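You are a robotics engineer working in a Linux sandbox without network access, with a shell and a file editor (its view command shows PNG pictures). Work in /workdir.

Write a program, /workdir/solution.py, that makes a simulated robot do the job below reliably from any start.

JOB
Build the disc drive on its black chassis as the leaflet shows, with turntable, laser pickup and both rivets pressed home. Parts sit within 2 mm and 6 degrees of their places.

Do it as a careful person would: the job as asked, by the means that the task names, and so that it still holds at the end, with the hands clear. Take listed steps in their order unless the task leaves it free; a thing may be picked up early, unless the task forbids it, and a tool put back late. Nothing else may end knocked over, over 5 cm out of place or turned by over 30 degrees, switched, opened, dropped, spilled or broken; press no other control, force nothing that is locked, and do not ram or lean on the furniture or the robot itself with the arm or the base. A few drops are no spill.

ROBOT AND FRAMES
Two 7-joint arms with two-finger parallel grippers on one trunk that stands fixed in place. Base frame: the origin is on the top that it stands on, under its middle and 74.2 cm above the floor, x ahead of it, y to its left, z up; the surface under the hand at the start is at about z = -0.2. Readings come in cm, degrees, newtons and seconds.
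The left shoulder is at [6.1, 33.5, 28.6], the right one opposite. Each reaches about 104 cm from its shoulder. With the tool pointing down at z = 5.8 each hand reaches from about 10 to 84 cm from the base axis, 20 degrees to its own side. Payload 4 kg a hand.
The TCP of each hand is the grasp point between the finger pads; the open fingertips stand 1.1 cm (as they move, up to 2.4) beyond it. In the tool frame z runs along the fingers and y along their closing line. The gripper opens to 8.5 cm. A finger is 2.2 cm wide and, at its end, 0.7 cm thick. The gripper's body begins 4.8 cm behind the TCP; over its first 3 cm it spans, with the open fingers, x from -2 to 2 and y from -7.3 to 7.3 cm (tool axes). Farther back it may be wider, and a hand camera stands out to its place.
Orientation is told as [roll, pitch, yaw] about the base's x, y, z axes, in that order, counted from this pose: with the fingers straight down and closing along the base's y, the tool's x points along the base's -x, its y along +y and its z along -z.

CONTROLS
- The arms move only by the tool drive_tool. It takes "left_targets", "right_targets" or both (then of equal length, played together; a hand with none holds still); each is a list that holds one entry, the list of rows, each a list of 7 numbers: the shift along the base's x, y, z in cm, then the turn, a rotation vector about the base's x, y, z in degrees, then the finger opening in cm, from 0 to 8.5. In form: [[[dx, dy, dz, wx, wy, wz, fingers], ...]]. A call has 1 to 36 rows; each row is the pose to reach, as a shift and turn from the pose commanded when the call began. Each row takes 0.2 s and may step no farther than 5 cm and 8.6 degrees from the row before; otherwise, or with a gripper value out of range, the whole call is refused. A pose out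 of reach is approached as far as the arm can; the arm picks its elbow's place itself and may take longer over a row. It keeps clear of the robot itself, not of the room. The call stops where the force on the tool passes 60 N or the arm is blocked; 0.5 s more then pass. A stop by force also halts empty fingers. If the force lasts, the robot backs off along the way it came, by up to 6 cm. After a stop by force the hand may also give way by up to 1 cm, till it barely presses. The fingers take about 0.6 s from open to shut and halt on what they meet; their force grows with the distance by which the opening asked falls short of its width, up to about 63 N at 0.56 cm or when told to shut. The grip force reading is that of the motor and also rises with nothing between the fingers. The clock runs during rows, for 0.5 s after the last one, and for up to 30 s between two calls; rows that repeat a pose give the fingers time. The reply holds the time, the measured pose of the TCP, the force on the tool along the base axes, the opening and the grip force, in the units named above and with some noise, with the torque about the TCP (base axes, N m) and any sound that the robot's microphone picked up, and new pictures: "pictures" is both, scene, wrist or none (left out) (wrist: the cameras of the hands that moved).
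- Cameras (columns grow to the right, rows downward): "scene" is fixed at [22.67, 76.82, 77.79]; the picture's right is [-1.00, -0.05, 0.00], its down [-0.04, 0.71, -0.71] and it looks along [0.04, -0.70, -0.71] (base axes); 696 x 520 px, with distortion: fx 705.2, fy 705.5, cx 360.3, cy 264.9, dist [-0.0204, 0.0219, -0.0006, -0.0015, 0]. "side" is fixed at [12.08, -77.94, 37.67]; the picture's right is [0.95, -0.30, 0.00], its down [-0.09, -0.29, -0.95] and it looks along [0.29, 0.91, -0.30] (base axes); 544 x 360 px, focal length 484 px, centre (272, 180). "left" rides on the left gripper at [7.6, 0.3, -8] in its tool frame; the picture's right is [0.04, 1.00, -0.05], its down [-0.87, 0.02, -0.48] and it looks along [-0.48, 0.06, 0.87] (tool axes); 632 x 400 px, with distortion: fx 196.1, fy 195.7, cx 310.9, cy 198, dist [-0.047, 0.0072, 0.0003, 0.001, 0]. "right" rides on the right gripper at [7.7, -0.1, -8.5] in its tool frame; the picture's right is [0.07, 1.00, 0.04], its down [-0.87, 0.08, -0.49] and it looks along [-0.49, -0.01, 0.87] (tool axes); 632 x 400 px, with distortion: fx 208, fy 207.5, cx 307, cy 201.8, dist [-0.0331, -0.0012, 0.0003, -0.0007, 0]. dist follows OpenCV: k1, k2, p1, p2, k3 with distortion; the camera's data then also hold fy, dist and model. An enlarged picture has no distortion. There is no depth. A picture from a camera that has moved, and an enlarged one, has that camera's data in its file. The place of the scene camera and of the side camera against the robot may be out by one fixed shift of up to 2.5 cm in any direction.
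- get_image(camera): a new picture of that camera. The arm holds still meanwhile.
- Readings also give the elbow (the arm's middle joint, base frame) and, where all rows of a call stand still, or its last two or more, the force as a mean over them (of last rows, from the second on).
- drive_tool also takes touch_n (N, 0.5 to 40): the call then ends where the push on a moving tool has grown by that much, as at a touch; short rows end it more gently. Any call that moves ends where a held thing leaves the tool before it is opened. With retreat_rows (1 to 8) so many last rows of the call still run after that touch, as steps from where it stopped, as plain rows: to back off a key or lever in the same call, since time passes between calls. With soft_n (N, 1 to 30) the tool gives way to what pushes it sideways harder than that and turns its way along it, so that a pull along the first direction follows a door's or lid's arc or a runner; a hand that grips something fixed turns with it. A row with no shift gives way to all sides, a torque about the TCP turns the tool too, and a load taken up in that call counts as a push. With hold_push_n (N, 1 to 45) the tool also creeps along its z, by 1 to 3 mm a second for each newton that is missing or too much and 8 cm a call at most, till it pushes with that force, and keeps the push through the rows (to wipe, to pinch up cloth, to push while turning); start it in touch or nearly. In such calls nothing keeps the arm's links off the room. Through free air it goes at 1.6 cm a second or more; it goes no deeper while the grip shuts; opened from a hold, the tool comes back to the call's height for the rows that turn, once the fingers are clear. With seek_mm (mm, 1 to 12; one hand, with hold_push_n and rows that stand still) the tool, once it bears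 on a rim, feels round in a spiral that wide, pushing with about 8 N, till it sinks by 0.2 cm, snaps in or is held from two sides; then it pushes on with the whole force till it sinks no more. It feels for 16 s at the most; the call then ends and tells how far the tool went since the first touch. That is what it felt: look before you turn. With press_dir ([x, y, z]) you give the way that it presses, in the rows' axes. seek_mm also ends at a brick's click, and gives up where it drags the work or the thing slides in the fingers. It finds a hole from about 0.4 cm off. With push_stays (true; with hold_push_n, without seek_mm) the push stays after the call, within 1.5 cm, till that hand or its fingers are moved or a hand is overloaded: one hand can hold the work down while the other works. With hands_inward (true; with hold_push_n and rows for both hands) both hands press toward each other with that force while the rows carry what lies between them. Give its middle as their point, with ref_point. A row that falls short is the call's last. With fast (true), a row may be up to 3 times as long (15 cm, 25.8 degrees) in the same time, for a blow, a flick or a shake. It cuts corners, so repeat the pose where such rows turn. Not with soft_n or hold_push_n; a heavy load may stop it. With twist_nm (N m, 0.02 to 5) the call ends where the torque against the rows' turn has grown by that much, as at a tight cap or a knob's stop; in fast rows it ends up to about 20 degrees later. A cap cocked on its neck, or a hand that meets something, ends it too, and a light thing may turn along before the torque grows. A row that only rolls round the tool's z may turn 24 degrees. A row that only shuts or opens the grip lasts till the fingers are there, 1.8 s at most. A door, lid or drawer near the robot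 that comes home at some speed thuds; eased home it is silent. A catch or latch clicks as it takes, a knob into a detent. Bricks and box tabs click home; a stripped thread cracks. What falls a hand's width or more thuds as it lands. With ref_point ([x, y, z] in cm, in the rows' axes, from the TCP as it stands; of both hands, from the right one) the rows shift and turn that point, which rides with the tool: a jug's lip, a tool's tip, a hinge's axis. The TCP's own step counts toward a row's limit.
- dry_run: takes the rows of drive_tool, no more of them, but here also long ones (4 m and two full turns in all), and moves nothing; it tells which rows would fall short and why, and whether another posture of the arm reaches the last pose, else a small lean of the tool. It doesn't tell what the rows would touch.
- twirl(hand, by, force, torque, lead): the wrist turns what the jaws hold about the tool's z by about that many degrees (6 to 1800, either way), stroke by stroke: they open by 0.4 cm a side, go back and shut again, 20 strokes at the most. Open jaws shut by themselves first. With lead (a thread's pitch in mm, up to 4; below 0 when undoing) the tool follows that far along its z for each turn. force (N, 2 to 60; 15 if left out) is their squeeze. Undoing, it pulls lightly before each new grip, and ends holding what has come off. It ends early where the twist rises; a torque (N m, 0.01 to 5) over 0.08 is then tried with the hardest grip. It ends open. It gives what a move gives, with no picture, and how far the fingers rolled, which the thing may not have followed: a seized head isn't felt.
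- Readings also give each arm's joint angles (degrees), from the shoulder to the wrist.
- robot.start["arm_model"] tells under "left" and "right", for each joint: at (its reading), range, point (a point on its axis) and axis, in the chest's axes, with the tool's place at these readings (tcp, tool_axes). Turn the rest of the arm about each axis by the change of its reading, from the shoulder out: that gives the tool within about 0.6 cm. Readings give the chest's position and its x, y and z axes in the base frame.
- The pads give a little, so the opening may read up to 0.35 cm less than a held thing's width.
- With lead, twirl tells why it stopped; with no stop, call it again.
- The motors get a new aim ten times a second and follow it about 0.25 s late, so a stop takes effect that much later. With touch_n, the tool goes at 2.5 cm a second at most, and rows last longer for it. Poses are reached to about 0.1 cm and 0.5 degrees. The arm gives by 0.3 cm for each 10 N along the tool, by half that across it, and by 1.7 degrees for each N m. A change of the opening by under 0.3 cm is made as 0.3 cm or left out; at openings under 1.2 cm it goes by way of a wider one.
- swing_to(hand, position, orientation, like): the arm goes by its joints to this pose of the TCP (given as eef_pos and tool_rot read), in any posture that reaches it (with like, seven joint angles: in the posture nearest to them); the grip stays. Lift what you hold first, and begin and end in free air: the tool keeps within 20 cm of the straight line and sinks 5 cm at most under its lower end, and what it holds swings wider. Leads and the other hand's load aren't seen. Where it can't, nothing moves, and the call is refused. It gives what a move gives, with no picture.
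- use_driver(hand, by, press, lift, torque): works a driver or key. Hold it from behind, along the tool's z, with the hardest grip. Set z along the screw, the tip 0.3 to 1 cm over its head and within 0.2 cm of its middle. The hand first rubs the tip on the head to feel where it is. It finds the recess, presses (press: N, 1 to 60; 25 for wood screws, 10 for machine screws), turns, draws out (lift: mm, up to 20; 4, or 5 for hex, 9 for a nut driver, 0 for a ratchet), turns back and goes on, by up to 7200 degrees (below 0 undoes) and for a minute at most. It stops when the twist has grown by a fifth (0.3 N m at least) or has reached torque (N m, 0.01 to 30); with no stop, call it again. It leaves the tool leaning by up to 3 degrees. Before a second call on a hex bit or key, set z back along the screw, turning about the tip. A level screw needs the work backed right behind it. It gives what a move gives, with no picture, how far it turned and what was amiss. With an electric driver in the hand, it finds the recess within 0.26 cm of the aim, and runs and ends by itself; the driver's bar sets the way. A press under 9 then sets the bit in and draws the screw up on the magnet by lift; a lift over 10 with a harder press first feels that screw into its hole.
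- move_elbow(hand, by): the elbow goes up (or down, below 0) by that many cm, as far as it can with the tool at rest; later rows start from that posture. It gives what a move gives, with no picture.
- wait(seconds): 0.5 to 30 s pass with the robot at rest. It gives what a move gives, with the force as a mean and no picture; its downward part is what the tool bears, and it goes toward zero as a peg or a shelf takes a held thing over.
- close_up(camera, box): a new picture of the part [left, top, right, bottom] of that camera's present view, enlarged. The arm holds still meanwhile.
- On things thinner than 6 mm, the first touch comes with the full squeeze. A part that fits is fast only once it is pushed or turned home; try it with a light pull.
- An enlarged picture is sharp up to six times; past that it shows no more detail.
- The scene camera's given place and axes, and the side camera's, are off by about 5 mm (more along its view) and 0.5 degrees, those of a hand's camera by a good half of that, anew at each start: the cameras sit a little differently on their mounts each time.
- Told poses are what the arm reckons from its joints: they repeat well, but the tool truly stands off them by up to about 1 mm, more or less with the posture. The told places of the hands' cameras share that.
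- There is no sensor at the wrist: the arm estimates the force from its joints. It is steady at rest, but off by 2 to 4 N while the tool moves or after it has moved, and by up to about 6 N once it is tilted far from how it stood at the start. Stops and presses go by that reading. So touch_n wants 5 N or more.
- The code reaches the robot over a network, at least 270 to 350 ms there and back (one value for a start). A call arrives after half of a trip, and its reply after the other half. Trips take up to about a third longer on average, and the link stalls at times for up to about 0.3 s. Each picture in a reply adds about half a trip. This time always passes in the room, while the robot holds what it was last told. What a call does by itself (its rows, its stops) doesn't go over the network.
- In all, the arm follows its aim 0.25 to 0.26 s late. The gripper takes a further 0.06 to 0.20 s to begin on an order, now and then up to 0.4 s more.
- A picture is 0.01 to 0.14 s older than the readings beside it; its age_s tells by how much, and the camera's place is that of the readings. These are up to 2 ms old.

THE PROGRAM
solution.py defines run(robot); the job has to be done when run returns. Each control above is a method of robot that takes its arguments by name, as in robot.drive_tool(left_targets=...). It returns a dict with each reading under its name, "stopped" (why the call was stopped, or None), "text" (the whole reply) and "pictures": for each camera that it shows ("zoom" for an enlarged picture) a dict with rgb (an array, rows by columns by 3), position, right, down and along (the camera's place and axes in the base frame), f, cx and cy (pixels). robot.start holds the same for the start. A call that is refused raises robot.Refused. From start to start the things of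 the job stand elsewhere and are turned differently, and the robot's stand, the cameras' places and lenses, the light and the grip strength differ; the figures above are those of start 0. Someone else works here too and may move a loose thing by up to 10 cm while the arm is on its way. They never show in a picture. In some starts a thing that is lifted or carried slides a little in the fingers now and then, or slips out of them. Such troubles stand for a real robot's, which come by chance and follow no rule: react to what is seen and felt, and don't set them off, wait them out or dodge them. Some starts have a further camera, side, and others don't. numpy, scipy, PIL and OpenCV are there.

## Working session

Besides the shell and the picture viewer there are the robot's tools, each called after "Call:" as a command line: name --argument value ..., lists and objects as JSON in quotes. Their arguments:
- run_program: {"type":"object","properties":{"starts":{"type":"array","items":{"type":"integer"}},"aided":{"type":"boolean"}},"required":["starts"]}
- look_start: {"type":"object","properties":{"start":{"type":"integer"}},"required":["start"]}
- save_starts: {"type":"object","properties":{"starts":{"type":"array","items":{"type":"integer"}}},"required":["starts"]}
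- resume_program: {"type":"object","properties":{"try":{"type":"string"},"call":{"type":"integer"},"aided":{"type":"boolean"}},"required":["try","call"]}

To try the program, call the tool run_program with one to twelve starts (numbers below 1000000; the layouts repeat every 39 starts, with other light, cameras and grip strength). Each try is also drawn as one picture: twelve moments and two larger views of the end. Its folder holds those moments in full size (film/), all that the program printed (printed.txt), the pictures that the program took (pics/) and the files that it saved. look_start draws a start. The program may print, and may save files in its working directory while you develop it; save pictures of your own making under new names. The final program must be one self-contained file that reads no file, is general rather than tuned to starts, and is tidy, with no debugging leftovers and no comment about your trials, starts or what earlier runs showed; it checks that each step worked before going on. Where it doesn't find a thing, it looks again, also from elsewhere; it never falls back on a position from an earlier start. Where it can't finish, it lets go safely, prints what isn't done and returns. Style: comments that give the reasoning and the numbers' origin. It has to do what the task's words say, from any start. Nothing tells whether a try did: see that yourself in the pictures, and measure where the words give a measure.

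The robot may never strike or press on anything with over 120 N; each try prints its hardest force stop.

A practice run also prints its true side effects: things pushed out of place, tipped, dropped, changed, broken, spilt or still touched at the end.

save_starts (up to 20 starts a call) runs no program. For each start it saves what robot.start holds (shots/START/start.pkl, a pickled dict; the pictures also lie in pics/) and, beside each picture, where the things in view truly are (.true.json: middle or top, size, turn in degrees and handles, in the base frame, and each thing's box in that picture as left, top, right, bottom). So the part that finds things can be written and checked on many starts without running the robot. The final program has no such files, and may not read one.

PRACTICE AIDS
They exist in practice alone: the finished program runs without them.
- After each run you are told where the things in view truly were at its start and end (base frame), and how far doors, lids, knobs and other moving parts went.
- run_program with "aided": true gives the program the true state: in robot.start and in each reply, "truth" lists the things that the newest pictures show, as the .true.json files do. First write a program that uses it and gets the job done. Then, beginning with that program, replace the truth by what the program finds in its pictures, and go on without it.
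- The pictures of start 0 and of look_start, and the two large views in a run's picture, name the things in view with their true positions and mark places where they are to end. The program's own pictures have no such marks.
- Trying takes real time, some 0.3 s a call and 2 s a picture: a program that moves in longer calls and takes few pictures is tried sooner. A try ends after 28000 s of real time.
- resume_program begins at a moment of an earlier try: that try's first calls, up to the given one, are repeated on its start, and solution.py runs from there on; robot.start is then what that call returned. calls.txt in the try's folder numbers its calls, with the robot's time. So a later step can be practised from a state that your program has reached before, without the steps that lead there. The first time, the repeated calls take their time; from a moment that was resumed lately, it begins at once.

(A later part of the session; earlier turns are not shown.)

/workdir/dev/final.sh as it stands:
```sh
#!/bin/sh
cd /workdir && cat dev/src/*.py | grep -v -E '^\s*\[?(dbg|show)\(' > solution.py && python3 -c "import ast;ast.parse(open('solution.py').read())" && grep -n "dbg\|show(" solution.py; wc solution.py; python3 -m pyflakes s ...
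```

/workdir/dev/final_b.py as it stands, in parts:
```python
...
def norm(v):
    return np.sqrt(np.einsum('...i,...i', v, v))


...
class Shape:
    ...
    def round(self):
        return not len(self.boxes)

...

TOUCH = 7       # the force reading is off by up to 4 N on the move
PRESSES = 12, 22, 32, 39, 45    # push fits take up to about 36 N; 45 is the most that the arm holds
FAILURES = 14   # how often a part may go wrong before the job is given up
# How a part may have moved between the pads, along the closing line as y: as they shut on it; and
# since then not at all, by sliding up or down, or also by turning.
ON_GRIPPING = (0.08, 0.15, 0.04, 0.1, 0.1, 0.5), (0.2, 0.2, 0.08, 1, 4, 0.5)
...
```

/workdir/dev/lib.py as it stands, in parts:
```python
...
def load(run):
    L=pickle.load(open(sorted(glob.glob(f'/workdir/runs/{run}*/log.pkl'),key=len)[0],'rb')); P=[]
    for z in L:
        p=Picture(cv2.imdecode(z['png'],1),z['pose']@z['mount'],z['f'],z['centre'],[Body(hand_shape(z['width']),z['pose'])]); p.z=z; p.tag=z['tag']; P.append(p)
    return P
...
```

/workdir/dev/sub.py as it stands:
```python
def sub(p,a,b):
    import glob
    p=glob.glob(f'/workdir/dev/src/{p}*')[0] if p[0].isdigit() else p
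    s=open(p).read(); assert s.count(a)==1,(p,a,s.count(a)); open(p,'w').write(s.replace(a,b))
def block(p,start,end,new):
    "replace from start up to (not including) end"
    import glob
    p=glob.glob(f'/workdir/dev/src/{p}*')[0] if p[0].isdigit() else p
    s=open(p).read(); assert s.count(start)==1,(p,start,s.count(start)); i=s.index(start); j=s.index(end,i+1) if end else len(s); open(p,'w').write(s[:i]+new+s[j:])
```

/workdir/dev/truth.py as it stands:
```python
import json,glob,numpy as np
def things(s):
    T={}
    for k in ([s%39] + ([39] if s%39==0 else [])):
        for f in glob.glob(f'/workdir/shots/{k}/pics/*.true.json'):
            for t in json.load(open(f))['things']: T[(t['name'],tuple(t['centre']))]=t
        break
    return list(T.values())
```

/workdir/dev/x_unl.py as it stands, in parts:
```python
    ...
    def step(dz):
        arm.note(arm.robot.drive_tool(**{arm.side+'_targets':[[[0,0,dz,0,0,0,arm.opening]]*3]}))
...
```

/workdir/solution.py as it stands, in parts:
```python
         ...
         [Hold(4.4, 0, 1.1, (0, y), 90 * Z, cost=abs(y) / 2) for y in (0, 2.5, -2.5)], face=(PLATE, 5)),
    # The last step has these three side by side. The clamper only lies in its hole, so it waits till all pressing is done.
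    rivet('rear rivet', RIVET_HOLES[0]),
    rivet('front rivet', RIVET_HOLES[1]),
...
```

```bash
cd /workdir && cat > /tmp/t.py <<'EOF'
exec(open('/workdir/dev/lib.py').read())
import re
rows=[]
for f in sorted(glob.glob('runs/0[1-4]*_start*/log.txt')):
    s=int(f.split('start')[1].split('/')[0])
    try: st=pickle.load(open(f'shots/{s%39}/start.pkl','rb'))
    except Exception as e: continue
    sh={side[0]:np.add(st['chest position'],(*st['arm_model'][side]['point'][0][:2],st['arm_model'][side]['point'][1][2])) for side in ('left','right')}
    for l in open(f):
        m=re.match(r"\s+#(\d+) \S+ ([lr]) drive .*?\[([-\d., ]+)\] \[([-\d., ]+)\] F .* q \[([-\d, ]+)\](.*)",l)
        if not m: continue
        p=np.array(eval(m[3])); R=Rotation.from_euler('xyz',eval(m[4]),degrees=True).as_matrix(); w=p+30.95*R[:,2]
        o=sh['r' if m[2]=='l' else 'l']
        d=norm((w-o)[:2]); dm=norm(w[:2])
        blocked='near the robot' in m[6] or 'other arm' in m[6]
        if blocked or (d<19 and w[2]<45) or (dm<16 and w[2]<36): rows.append((round(d,1),round(dm,1),w.round(1).tolist(),f.split('/')[1],m[1],m[2],m[5],o.round(1).tolist(),'BLOCKED'*blocked))
for r in sorted(rows): 
    if r[0]<19 or r[-1]: print(*r)
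print(len(rows))
print([ (r[1],r[2][2]) for r in sorted(rows,key=lambda r:r[1]) if r[2][2]<30][:30])
EOF
python3 /tmp/t.py | cut -c1-600 | head -70
```

```text
11.9 33.5 [17.2, -28.8, 43.8] 011_start46 277 l 88, 52, 20, 58, -17, 71, -130 [6.0, -33.0, 28.6] 
12.3 21.4 [5.4, -20.7, 43.9] 012_start9 291 l 102, 41, 21, 82, 9, 57, -91 [6.0, -33.0, 28.6] 
12.3 35.2 [18.0, -30.3, 17.2] 012_start5 408 l 85, 77, 15, 55, 34, 105, -140 [6.0, -33.0, 28.6] 
12.3 35.2 [18.0, -30.2, 15.6] 012_start5 412 l 85, 79, 15, 54, 33, 104, -141 [6.0, -33.0, 28.6] 
12.3 35.2 [18.0, -30.2, 16.4] 012_start5 411 l 85, 78, 15, 55, 34, 104, -141 [6.0, -33.0, 28.6] 
12.3 35.5 [18.1, 30.6, 36.8] 011_start0 222 r 80, 59, 3, 55, -2, 65, 25 [6.0, 33.0, 28.6] 
12.3 35.6 [18.1, 30.6, 34.3] 011_start0 219 r 80, 61, 3, 56, -2, 62, 26 [6.0, 33.0, 28.6] 
12.3 35.6 [18.1, 30.6, 34.3] 011_start0 220 r 80, 61, 3, 56, -2, 62, 25 [6.0, 33.0, 28.6] 
12.3 35.6 [18.1, 30.6, 36.5] 011_start0 214 r 80, 59, 3, 55, -2, 64, 25 [6.0, 33.0, 28.6] 
12.4 35.2 [18.1, -30.2, 15.4] 012_start5 413 l 85, 79, 15, 54, 33, 104, -141 [6.0, -33.0, 28.6] 
12.4 35.2 [18.1, -30.2, 18.9] 012_start5 414 l 85, 75, 16, 56, 34, 105, -139 [6.0, -33.0, 28.6] 
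12.4 35.2 [18.1, -30.2, 18.9] 012_start5 416 l 85, 75, 16, 56, 34, 105, -139 [6.0, -33.0, 28.6] 
12.4 35.3 [18.1, 30.3, 35.9] 011_start0 218 r 80, 59, 3, 56, -2, 63, 26 [6.0, 33.0, 28.6] 
12.4 35.6 [18.2, 30.7, 36.0] 011_start0 216 r 80, 60, 3, 55, -2, 64, 26 [6.0, 33.0, 28.6] 
12.6 35.8 [18.4, 30.7, 35.9] 011_start0 217 r 80, 60, 2, 55, -3, 64, 26 [6.0, 33.0, 28.6] 
12.9 25.1 [12.4, -21.8, 13.7] 042_start323 497 l 94, 73, 19, 79, 25, 96, -151 [6.0, -33.0, 28.6] 
12.9 25.7 [13.0, -22.2, 15.4] 042_start323 499 l 93, 71, 20, 79, 24, 98, -150 [6.0, -33.0, 28.6] 
12.9 25.7 [13.0, -22.2, 18.4] 042_start323 500 l 94, 68, 20, 81, 25, 99, -148 [6.0, -33.0, 28.6] 
13.0 25.5 [13.0, -22.0, 14.1] 042_start323 487 l 92, 73, 18, 79, 26, 98, -152 [6.0, -33.0, 28.6] 
13.1 25.5 [13.0, -21.9, 14.2] 042_start323 494 l 92, 73, 18, 79, 25, 97, -152 [6.0, -33.0, 28.6] 
13.1 25.5 [13.0, -21.9, 15.5] 042_start323 490 l 92, 71, 18, 80, 26, 98, -151 [6.0, -33.0, 28.6] 
13.1 25.5 [13.1, -21.9, 14.0] 042_start323 488 l 92, 73, 18, 79, 26, 97, -152 [6.0, -33.0, 28.6] 
13.2 25.4 [13.0, -21.9, 13.8] 042_start323 495 l 92, 73, 18, 79, 25, 97, -152 [6.0, -33.0, 28.6] 
13.3 25.4 [13.1, -21.7, 15.1] 042_start323 481 l 92, 71, 17, 80, 25, 96, -152 [6.0, -33.0, 28.6] 
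13.4 25.2 [13.0, -21.6, 15.5] 042_start323 480 l 92, 71, 17, 80, 26, 96, -152 [6.0, -33.0, 28.6] 
13.4 25.4 [13.2, -21.7, 16.5] 042_start323 483 l 92, 69, 17, 81, 26, 96, -151 [6.0, -33.0, 28.6] 
13.5 34.3 [18.8, -28.7, 22.3] 012_start5 406 l 102, 82, 63, 63, -2, 94, -108 [6.0, -33.0, 28.6] 
13.6 25.2 [13.2, -21.5, 16.7] 042_start323 476 l 92, 69, 17, 81, 26, 96, -151 [6.0, -33.0, 28.6] 
13.7 30.6 [17.3, -25.2, 39.7] 012_start5 115 l 81, 49, 5, 70, 0, 81, -137 [6.0, -33.0, 28.6] 
14.0 31.9 [18.2, -26.2, 34.4] 011_start46 288 l 71, 56, -13, 69, 13, 55, -1 [6.0, -33.0, 28.6] 
14.0 31.9 [18.3, -26.2, 34.4] 011_start46 287 l 71, 56, -13, 69, 13, 55, -1 [6.0, -33.0, 28.6] 
14.0 31.9 [18.3, -26.2, 36.8] 011_start46 290 l 71, 54, -13, 68, 13, 58, -1 [6.0, -33.0, 28.6] 
14.0 32.0 [18.3, -26.2, 35.9] 011_start46 284 l 71, 55, -13, 68, 13, 57, -1 [6.0, -33.0, 28.6] 
14.2 28.4 [16.4, 23.3, 37.7] 012_start12 182 r 84, 49, 10, 77, 18, 50, -59 [6.0, 33.0, 28.6] 
14.2 30.8 [17.8, -25.1, 43.7] 011_start46 279 l 77, 47, -2, 68, 1, 64, -44 [6.0, -33.0, 28.6] 
14.2 32.0 [18.5, -26.2, 36.1] 011_start46 285 l 71, 55, -13, 68, 13, 57, -1 [6.0, -33.0, 28.6] 
14.2 34.2 [19.3, 28.2, 43.6] 011_start0 212 r 80, 51, 6, 58, -5, 70, 15 [6.0, 33.0, 28.6] 
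14.3 32.1 [18.6, -26.2, 36.5] 011_start46 282 l 71, 54, -13, 68, 12, 58, -1 [6.0, -33.0, 28.6] 
14.3 32.2 [18.6, -26.2, 35.9] 011_start46 286 l 71, 55, -13, 68, 13, 57, -1 [6.0, -33.0, 28.6] 
14.4 19.2 [4.5, 18.6, 15.2] 042_start327 504 r 101, 69, 16, 88, 39, 84, -152 [6.0, 33.0, 28.6] 
14.4 19.2 [4.5, 18.6, 15.8] 042_start327 499 r 101, 68, 16, 88, 40, 85, -152 [6.0, 33.0, 28.6] 
14.4 19.2 [4.5, 18.7, 14.9] 042_start327 503 r 101, 69, 16, 88, 40, 85, -152 [6.0, 33.0, 28.6] 
14.4 19.2 [4.5, 18.7, 15.0] 042_start327 502 r 101, 69, 16, 88, 40, 85, -152 [6.0, 33.0, 28.6] 
14.4 19.2 [4.6, 18.7, 15.2] 042_start327 506 r 101, 69, 16, 88, 39, 84, -152 [6.0, 33.0, 28.6] 
14.4 19.9 [7.1, 18.6, 15.8] 032_start192 440 r 95, 68, 11, 88, 64, 62, -151 [6.0, 33.0, 28.6] 
14.4 20.0 [7.1, 18.7, 15.8] 032_start192 441 r 95, 68, 11, 88, 64, 62, -151 [6.0, 33.0, 28.6] 
14.4 20.0 [7.1, 18.7, 18.0] 032_start192 439 r 95, 65, 10, 89, 64, 63, -150 [6.0, 33.0, 28.6] 
14.4 20.0 [7.1, 18.7, 18.4] 032_start192 443 r 95, 64, 11, 90, 64, 63, -149 [6.0, 33.0, 28.6] 
14.4 33.3 [19.1, 27.2, 16.6] 019_start131 441 r 85, 75, 18, 63, 16, 110, -151 [6.0, 33.0, 28.6] 
14.4 33.3 [19.2, 27.2, 18.4] 019_start131 445 r 88, 73, 23, 65, 15, 111, -147 [6.0, 33.0, 28.6] 
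14.4 33.3 [19.2, 27.2, 18.4] 019_start131 447 r 88, 73, 23, 65, 15, 111, -147 [6.0, 33.0, 28.6] 
14.4 33.3 [19.2, 27.3, 14.8] 019_start131 444 r 86, 77, 18, 62, 16, 111, -151 [6.0, 33.0, 28.6] 
14.4 33.4 [19.2, 27.3, 14.7] 019_start131 442 r 86, 77, 18, 62, 16, 111, -151 [6.0, 33.0, 28.6] 
14.5 19.0 [3.2, -18.7, 15.6] 031_start171 433 l 101, 68, 13, 88, 44, 85, -153 [6.0, -33.0, 28.6] 
14.5 19.1 [4.5, 18.5, 16.8] 042_start327 498 r 101, 67, 16, 89, 40, 85, -152 [6.0, 33.0, 28.6] 
14.5 19.1 [4.6, 18.5, 17.7] 042_start327 494 r 101, 66, 16, 90, 40, 85, -152 [6.0, 33.0, 28.6] 
14.5 19.1 [4.7, 18.5, 19.0] 042_start327 507 r 101, 64, 16, 90, 40, 85, -150 [6.0, 33.0, 28.6] 
14.5 19.2 [4.5, 18.6, 15.3] 042_start327 501 r 101, 69, 16, 88, 40, 84, -152 [6.0, 33.0, 28.6] 
14.5 19.2 [4.7, 18.6, 18.9] 042_start327 509 r 101, 64, 16, 90, 40, 85, -150 [6.0, 33.0, 28.6] 
14.5 20.0 [-0.5, -20.0, 13.6] 033_start229 698 l 101, 71, 7, 83, 82, 73, -153 [6.0, -33.0, 28.6] 
14.5 20.6 [-1.4, 20.5, 30.5] 012_start4 377 r 102, 52, 7, 86, 38, 48, -146 [6.0, 33.0, 28.6] 
14.6 18.9 [3.3, -18.7, 15.1] 031_start171 438 l 101, 69, 13, 88, 44, 84, -154 [6.0, -33.0, 28.6] 
14.6 19.0 [3.2, -18.7, 16.4] 031_start171 432 l 101, 67, 13, 88, 44, 85, -153 [6.0, -33.0, 28.6] 
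14.6 19.0 [3.3, -18.7, 17.9] 031_start171 428 l 101, 65, 13, 89, 44, 85, -153 [6.0, -33.0, 28.6] 
14.6 19.0 [3.3, -18.7, 18.4] 031_start171 441 l 101, 65, 14, 89, 44, 86, -151 [6.0, -33.0, 28.6] 
14.6 19.0 [3.3, -18.7, 18.5] 031_start171 439 l 101, 64, 14, 89, 44, 86, -151 [6.0, -33.0, 28.6] 
14.6 19.7 [7.0, 18.5, 17.8] 032_start192 437 r 95, 65, 10, 90, 64, 63, -150 [6.0, 33.0, 28.6] 
14.6 19.9 [-0.6, -19.9, 14.1] 033_start229 697 l 101, 70, 7, 83, 82, 73, -153 [6.0, -33.0, 28.6] 
14.6 19.9 [-0.5, -19.9, 13.8] 033_start229 699 l 101, 71, 7, 83, 82, 72, -153 [6.0, -33.0, 28.6] 
14.6 19.9 [-0.5, -19.9, 14.0] 033_start229 700 l 101, 71, 7, 83, 82, 72, -153 [6.0, -33.0, 28.6] Traceback (most recent call last):
  File "/tmp/t.py", line 18, in <module>
    if r[0]<19 or r[-1]: print(*r)
                         ~~~~~^^^^
BrokenPipeError: [Errno 32] Broken pipe
```

```bash
cd /workdir && python3 /tmp/t.py > /tmp/o.txt; grep BLOCKED /tmp/o.txt | cut -c1-200; tail -1 /tmp/o.txt | sed 's/np.float64//g' | cut -c1-400; python3 - <<'EOF'
import pickle,numpy as np
print([ (s,round(pickle.load(open(f'/workdir/shots/{s}/start.pkl','rb'))['arm_model']['left']['point'][0][1],1)) for s in range(0,39,4)], pickle.load(open(f'/workdir/shots/14/start.pkl','rb'))['arm_model']['left']['point'][0])
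EOF
grep -h "^plan True" runs/042_start326/log.txt | tail -5; grep -n "^==\|TROUBLE\|^plan" runs/042_start326/log.txt | tail -14 | cut -c1-150; sed -n '/#47[4-9] /,/#501 /p' runs/042_start323/log.txt | cut -c1-190 | head -64
```

```text
15.3 18.5 [5.1, 17.7, 22.2] 042_start326 552 r 101, 60, 16, 93, 30, 81, -151 [6.0, 33.0, 28.6] BLOCKED
[((3.7), 26.1), ((3.7), 26.2), ((3.7), 29.7), ((5.0), 27.9), ((5.1), 28.4), ((5.1), 28.3), ((5.2), 27.9), ((10.0), 29.8), ((10.2), 29.9), ((11.1), 28.2), ((11.2), 28.1), ((11.6), 28.8), ((13.5), 29.4), ((13.6), 28.5), ((13.6), 27.2), ((13.6), 29.7), ((13.7), 27.2), ((14.0), 18.8), ((14.0), 18.1), ((14.0), 18.1), ((14.0), 21.4), ((14.0), 21.4), ((14.0), 18.5), ((14.0), 18.5), ((14.1), 19.5), ((14.1
[(0, 33.0), (4, 33.0), (8, 33.0), (12, 33.0), (16, 33.0), (20, 33.0), (24, 33.0), (28, 33.0), (32, 33.0), (36, 33.0)] [6.0, 33.0, -12.83]
plan True 20.92 right 11.48 78.02 0.76
plan True 19.88 left 11.25 78.02 0.38
plan True 24.81 right 16.1 72.04 0.76
plan True 26.56 left 29.15 60.01 0.76
plan True 3.29 left 0.0 0.03 0.0
563:== rear rivet 1
575:plan True 20.92 right 11.48 78.02 0.76
625:== front rivet 0
632:plan False 7.34 right 1.32 0.0 0
657:plan True 19.88 left 11.25 78.02 0.38
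735:TROUBLE the front rivet didn't stay in its seat
737:== front rivet 1
749:plan False 13.64 right 9.13 6.0 0
771:plan True 24.81 right 16.1 72.04 0.76
785:TROUBLE the right hand stopped on its way: stopped in row 4 (right hand): the arm was blocked (arm near the robot's body); the commanded pose is n
791:== front rivet 2
819:plan True 26.56 left 29.15 60.01 0.76
871:== disc clamper 0
878:plan True 3.29 left 0.0 0.03 0.0
  #474 885/1051s l drive 15  [36.38, 14.33, 11.38] [-38.5, 13.3, 174.0] F [-1.5, 0.3, 1.3] w 1.27 20.4 q [55, 39, -4, 107, 37, 66, -83]  
  #475 889/1057s l drive 13  [28.27, 5.73, 10.31] [-18.8, 74.4, -137.3] F [-0.6, 0.2, 2.3] w 1.27 20.4 q [90, 67, 15, 83, 27, 93, -147]  
  #476 890/1062s l drive 2  [27.5, 5.22, 10.24] [-0.1, 77.9, -118.2] F [0.4, -0.4, 2.2] w 1.27 20.1 q [92, 69, 17, 81, 26, 96, -151]  
in hand 0.46 0.39 4.2 [0.0, 0.0, 0.0, -0.01, 0.0, 0.0]
in hand 0.45 0.34 1.51 [-0.0, 0.0, 0.01, -0.01, 0.0, 0.0]
in hand 0.54 0.51 11.5 [0.02, 0.03, -0.13, -1.75, 0.5, -0.0]
chassis 0.23 -219.53 [0.15, -0.11, -0.12, -0.04, 0.0, 0.26]
hole 0.2 -33.35 [-0.08, 0.4, 0.19] 29.93
  #480 893/1075s l drive 2  [27.37, 5.11, 9.21] [1.2, 78.3, -117.0] F [-1.0, -0.7, 2.5] w 1.27 20.4 q [92, 71, 17, 80, 26, 96, -152]  
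  #481 896/1088s l drive 36 {'touch_n': 7} [27.42, 5.04, 9.08] [1.9, 78.7, -116.2] F [-2.4, 0.4, 6.3] w 1.27 20.4 q [92, 71, 17, 80, 25, 96, -152] stopped in row 11 (left hand): the force on
swayed [0.02, -0.07, 1.53, 0.38, -0.18, 0.03]
in hand 0.5 0.48 9.1 [-0.0, 0.0, -0.0, -0.01, 0.0, -0.0]
in hand 0.5 0.5 9.6 [-0.0, 0.0, -0.0, -0.01, 0.0, -0.0]
in hand 0.59 0.62 18.67 [-0.01, 0.0, -0.11, -2.08, 1.1, -0.0]
half 0.05 1.43 1.87
  #483 899/1097s l drive 3  [27.42, 5.06, 10.1] [1.4, 78.0, -116.6] F [-2.2, -1.0, 0.8] w 1.27 20.3 q [92, 69, 17, 81, 26, 96, -151]  
in hand 0.55 0.45 12.72 [0.0, -0.0, -0.0, 0.0, 0.0, -0.0]
in hand 0.54 0.41 11.03 [0.0, -0.0, -0.0, 0.0, 0.0, -0.0]
in hand 0.54 0.47 13.09 [0.02, 0.02, -0.02, 0.18, -0.3, -0.0]
chassis 0.22 -218.04 [0.19, -0.15, -0.12, -0.05, -0.01, 0.59]
hole 0.21 -33.35 [-0.06, 0.16, 0.07] 30.8
  #487 902/1109s l drive 2  [27.33, 4.96, 9.05] [3.5, 80.6, -114.5] F [-2.2, -0.1, 2.3] w 1.27 20.8 q [92, 73, 18, 79, 26, 98, -152]  
  #488 904/1116s l drive 36 {'touch_n': 7} [27.43, 5.02, 8.97] [3.5, 80.7, -114.5] F [-2.8, -0.3, 6.8] w 1.27 20.5 q [92, 73, 18, 79, 26, 97, -152] stopped in row 5 (left hand): the force on
swayed [0.08, 0.02, 1.4, -0.01, -0.19, 0.09]
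in hand 0.62 0.48 18.55 [-0.0, 0.0, 0.0, -0.0, -0.0, -0.0]
in hand 0.62 0.48 18.53 [-0.0, 0.0, 0.0, -0.0, -0.0, -0.0]
in hand 0.6 0.47 18.75 [-0.01, -0.02, 0.02, -0.25, 0.16, -0.0]
half 0.12 1.45 0.33
  #490 906/1126s l drive 3  [27.36, 5.0, 10.2] [0.9, 80.2, -117.1] F [-2.0, -0.2, 0.7] w 1.27 20.6 q [92, 71, 18, 80, 26, 98, -151]  
in hand 0.57 0.41 13.47 [0.0, 0.0, 0.0, -0.0, 0.0, 0.0]
in hand 0.58 0.4 13.74 [0.0, 0.0, 0.0, -0.0, 0.0, -0.0]
in hand 0.57 0.46 14.97 [0.03, 0.03, -0.06, -0.22, -0.2, 0.0]
chassis 0.23 -210.66 [0.11, -0.11, -0.14, -0.07, -0.0, 0.37]
hole 0.19 -34.85 [-0.07, 0.37, 0.19] 32.38
  #494 909/1140s l drive 2  [27.38, 5.0, 9.11] [3.5, 80.6, -114.5] F [-1.5, -0.3, 3.8] w 1.27 20.4 q [92, 73, 18, 79, 25, 97, -152]  
  #495 913/1155s l drive 36 {'touch_n': 7} [27.38, 5.11, 8.96] [4.5, 80.9, -113.5] F [-1.3, -1.5, 6.0] w 1.27 20.9 q [92, 73, 18, 79, 25, 97, -152] stopped in row 13 (left hand): the force o
swayed [0.03, 0.11, 1.39, 0.11, -0.42, 0.05]
in hand 0.59 0.47 16.14 [-0.0, -0.0, -0.0, 0.0, -0.0, 0.0]
in hand 0.57 0.45 14.7 [0.0, -0.0, -0.01, -0.0, 0.0, -0.0]
in hand 0.58 0.46 15.24 [-0.01, -0.0, -0.01, -0.18, 0.29, 0.0]
half 0.11 1.44 0.58
  #497 931/1242s l drive 2 {'hold_push_n': 10, 'seek_mm': 3, 'press_dir': [0, 0, -1]} [27.41, 4.83, 8.96] [3.2, 81.2, -116.1] F [0.6, 0.9, 10.2] w 1.27 20.6 q [94, 73, 19, 79, 25, 96, -151] 
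in hand 0.6 0.52 18.22 [0.0, 0.0, 0.0, -0.0, 0.0, -0.0]
in hand 0.6 0.53 17.61 [0.0, -0.0, 0.0, -0.0, 0.0, 0.0]
in hand 0.6 0.54 18.37 [0.04, 0.01, -0.03, -0.47, -0.47, -0.0]
sought 0.2 1.46 0.68
  #499 933/1252s l drive 3  [27.18, 4.8, 10.1] [0.0, 80.2, -117.7] F [-1.3, -0.4, 0.1] w 1.27 20.1 q [93, 71, 20, 79, 24, 98, -150]  
TROUBLE the front rivet doesn't go in
  #500 935/1257s l drive 4  [27.17, 4.82, 13.12] [-0.1, 80.2, -117.8] F [-0.4, 0.6, 0.5] w 1.27 20.6 q [94, 68, 20, 81, 25, 99, -148]  
  #501 937/1259s l drive 8  [28.05, 2.67, 15.43] [0.1, 15.9, -118.0] F [-1.2, 0.5, -0.4] w 1.27 20.3 q [72, 26, 11, 106, 9, 57, -129]  
```

```bash
cd /workdir && python3 - <<'EOF'
exec(open('dev/sub.py').read())
block('90','TOUCH = 7 ','# How a part may have moved','''TOUCH = 7                       # the force reading is off by up to 4 N on the move
PRESSES = 12, 22, 32, 39, 45    # push fits take up to about 36 N; 45 is the most that the arm holds
FAILURES = 14                   # how often a part may go wrong before the job is given up
WELL_SEEN = 130                 # the score of a chassis of which about a seventh shows
''')
sub('20',"    # The last step has these three side by side. The clamper only lies in its hole, so it waits till all pressing is done.\n","    # These three share the last step. The clamper only lies in its hole, so it waits till the pressing is done.\n")
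EOF
sh dev/final.sh; diff dev/final_b.py solution.py; cp solution.py dev/final_c.py
```

```text
  2087  13804 108988 solution.py
python3.13: No module named pyflakes
424,425c424
<     Part('disc clamper', wheel_shape((1.25, 0.63), (1.66, 0.96), (0.77, 2.0)), 'green', (0, 0, TOWER + PLATE - 0.63), 0.63,
<          [Hold(1.6, 0.97, 2.0), Hold(3.4, 0.55, 1.05, cost=3)], face=(2.0, 0)),
---
>     # These three share the last step. The clamper only lies in its hole, so it waits till the pressing is done.
427c426,428
<     rivet('front rivet', RIVET_HOLES[1])]
---
>     rivet('front rivet', RIVET_HOLES[1]),
>     Part('disc clamper', wheel_shape((1.25, 0.63), (1.66, 0.96), (0.77, 2.0)), 'green', (0, 0, TOWER + PLATE - 0.63), 0.63,
>          [Hold(1.6, 0.97, 2.0), Hold(3.4, 0.55, 1.05, cost=3)], face=(2.0, 0))]
1496,1498c1497,1501
<     A low camera takes an error of height for one of place, so only a rivet, which can't be stood up
<     first, is put in by a hand that leans far."""
<     poses, entry = alike(seat), seat.size * part.entry
---
> 
>     Only a rivet, which can't be stood up first, is put in by a hand that leans far. Even then the camera
>     has to be on the high side: a low one can't tell how far off the part is, nor how it tilts.
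>     """
>     poses, entry, glance = alike(seat), seat.size * part.entry, 46
1500,1501c1503,1504
<         return Goals(poses, np.zeros(len(poses)), entry * 0.14 * np.arange(5), entry + 1.5, FLATTEST)
<     return Goals(poses, np.zeros(len(poses)), entry * 0.14 * np.arange(4), entry + 1, (32, 46))
---
>         return Goals(poses, np.zeros(len(poses)), entry * 0.14 * np.arange(5), entry + 1.5, (FLATTEST[0], glance))
>     return Goals(poses, np.zeros(len(poses)), entry * 0.14 * np.arange(4), entry + 1, (32, glance))
1683c1686
< TOUCH = 7       # the force reading is off by up to 4 N on the move
---
> TOUCH = 7                       # the force reading is off by up to 4 N on the move
1685c1688,1689
< FAILURES = 14   # how often a part may go wrong before the job is given up
---
> FAILURES = 14                   # how often a part may go wrong before the job is given up
> WELL_SEEN = 130                 # the score of a chassis of which about a seventh shows
1726a1731,1744
>     def find_assembly(self):
>         """The chassis stands loose on the board, so a part that has caught in it may have dragged it along."""
>         room, known = self.room, self.chassis
>         room.view_from(known.middle, 30)
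>         picture = room.arm.look(known.middle, known.radius)
>         view = picture.facing(known.middle, known.radius + 5, 9, Z)
>         _, slid = max((slide(view, known.at(moved(known.pose, turned=yaw * Z)), 5) for yaw in range(-15, 16)),
>                       key=lambda entry: entry[0])
>         found = best_of(fit([picture], body, (0.3, 0.3, 0.1, 0.1, 0.1, 1)) for body in (known, slid))
>         if found.score > WELL_SEEN:
>             room.things['chassis'] = self.chassis = found.body
>             room.things.update({part: self.seat_for(part, body) for part, body in room.things.items()
>                                 if part in PARTS and part not in self.survey.loose})
> 
1735c1753
<         if found.score > 130:
---
>         if found.score > WELL_SEEN:
2038a2057,2058
>                 if failures:
>                     self.find_assembly()
```

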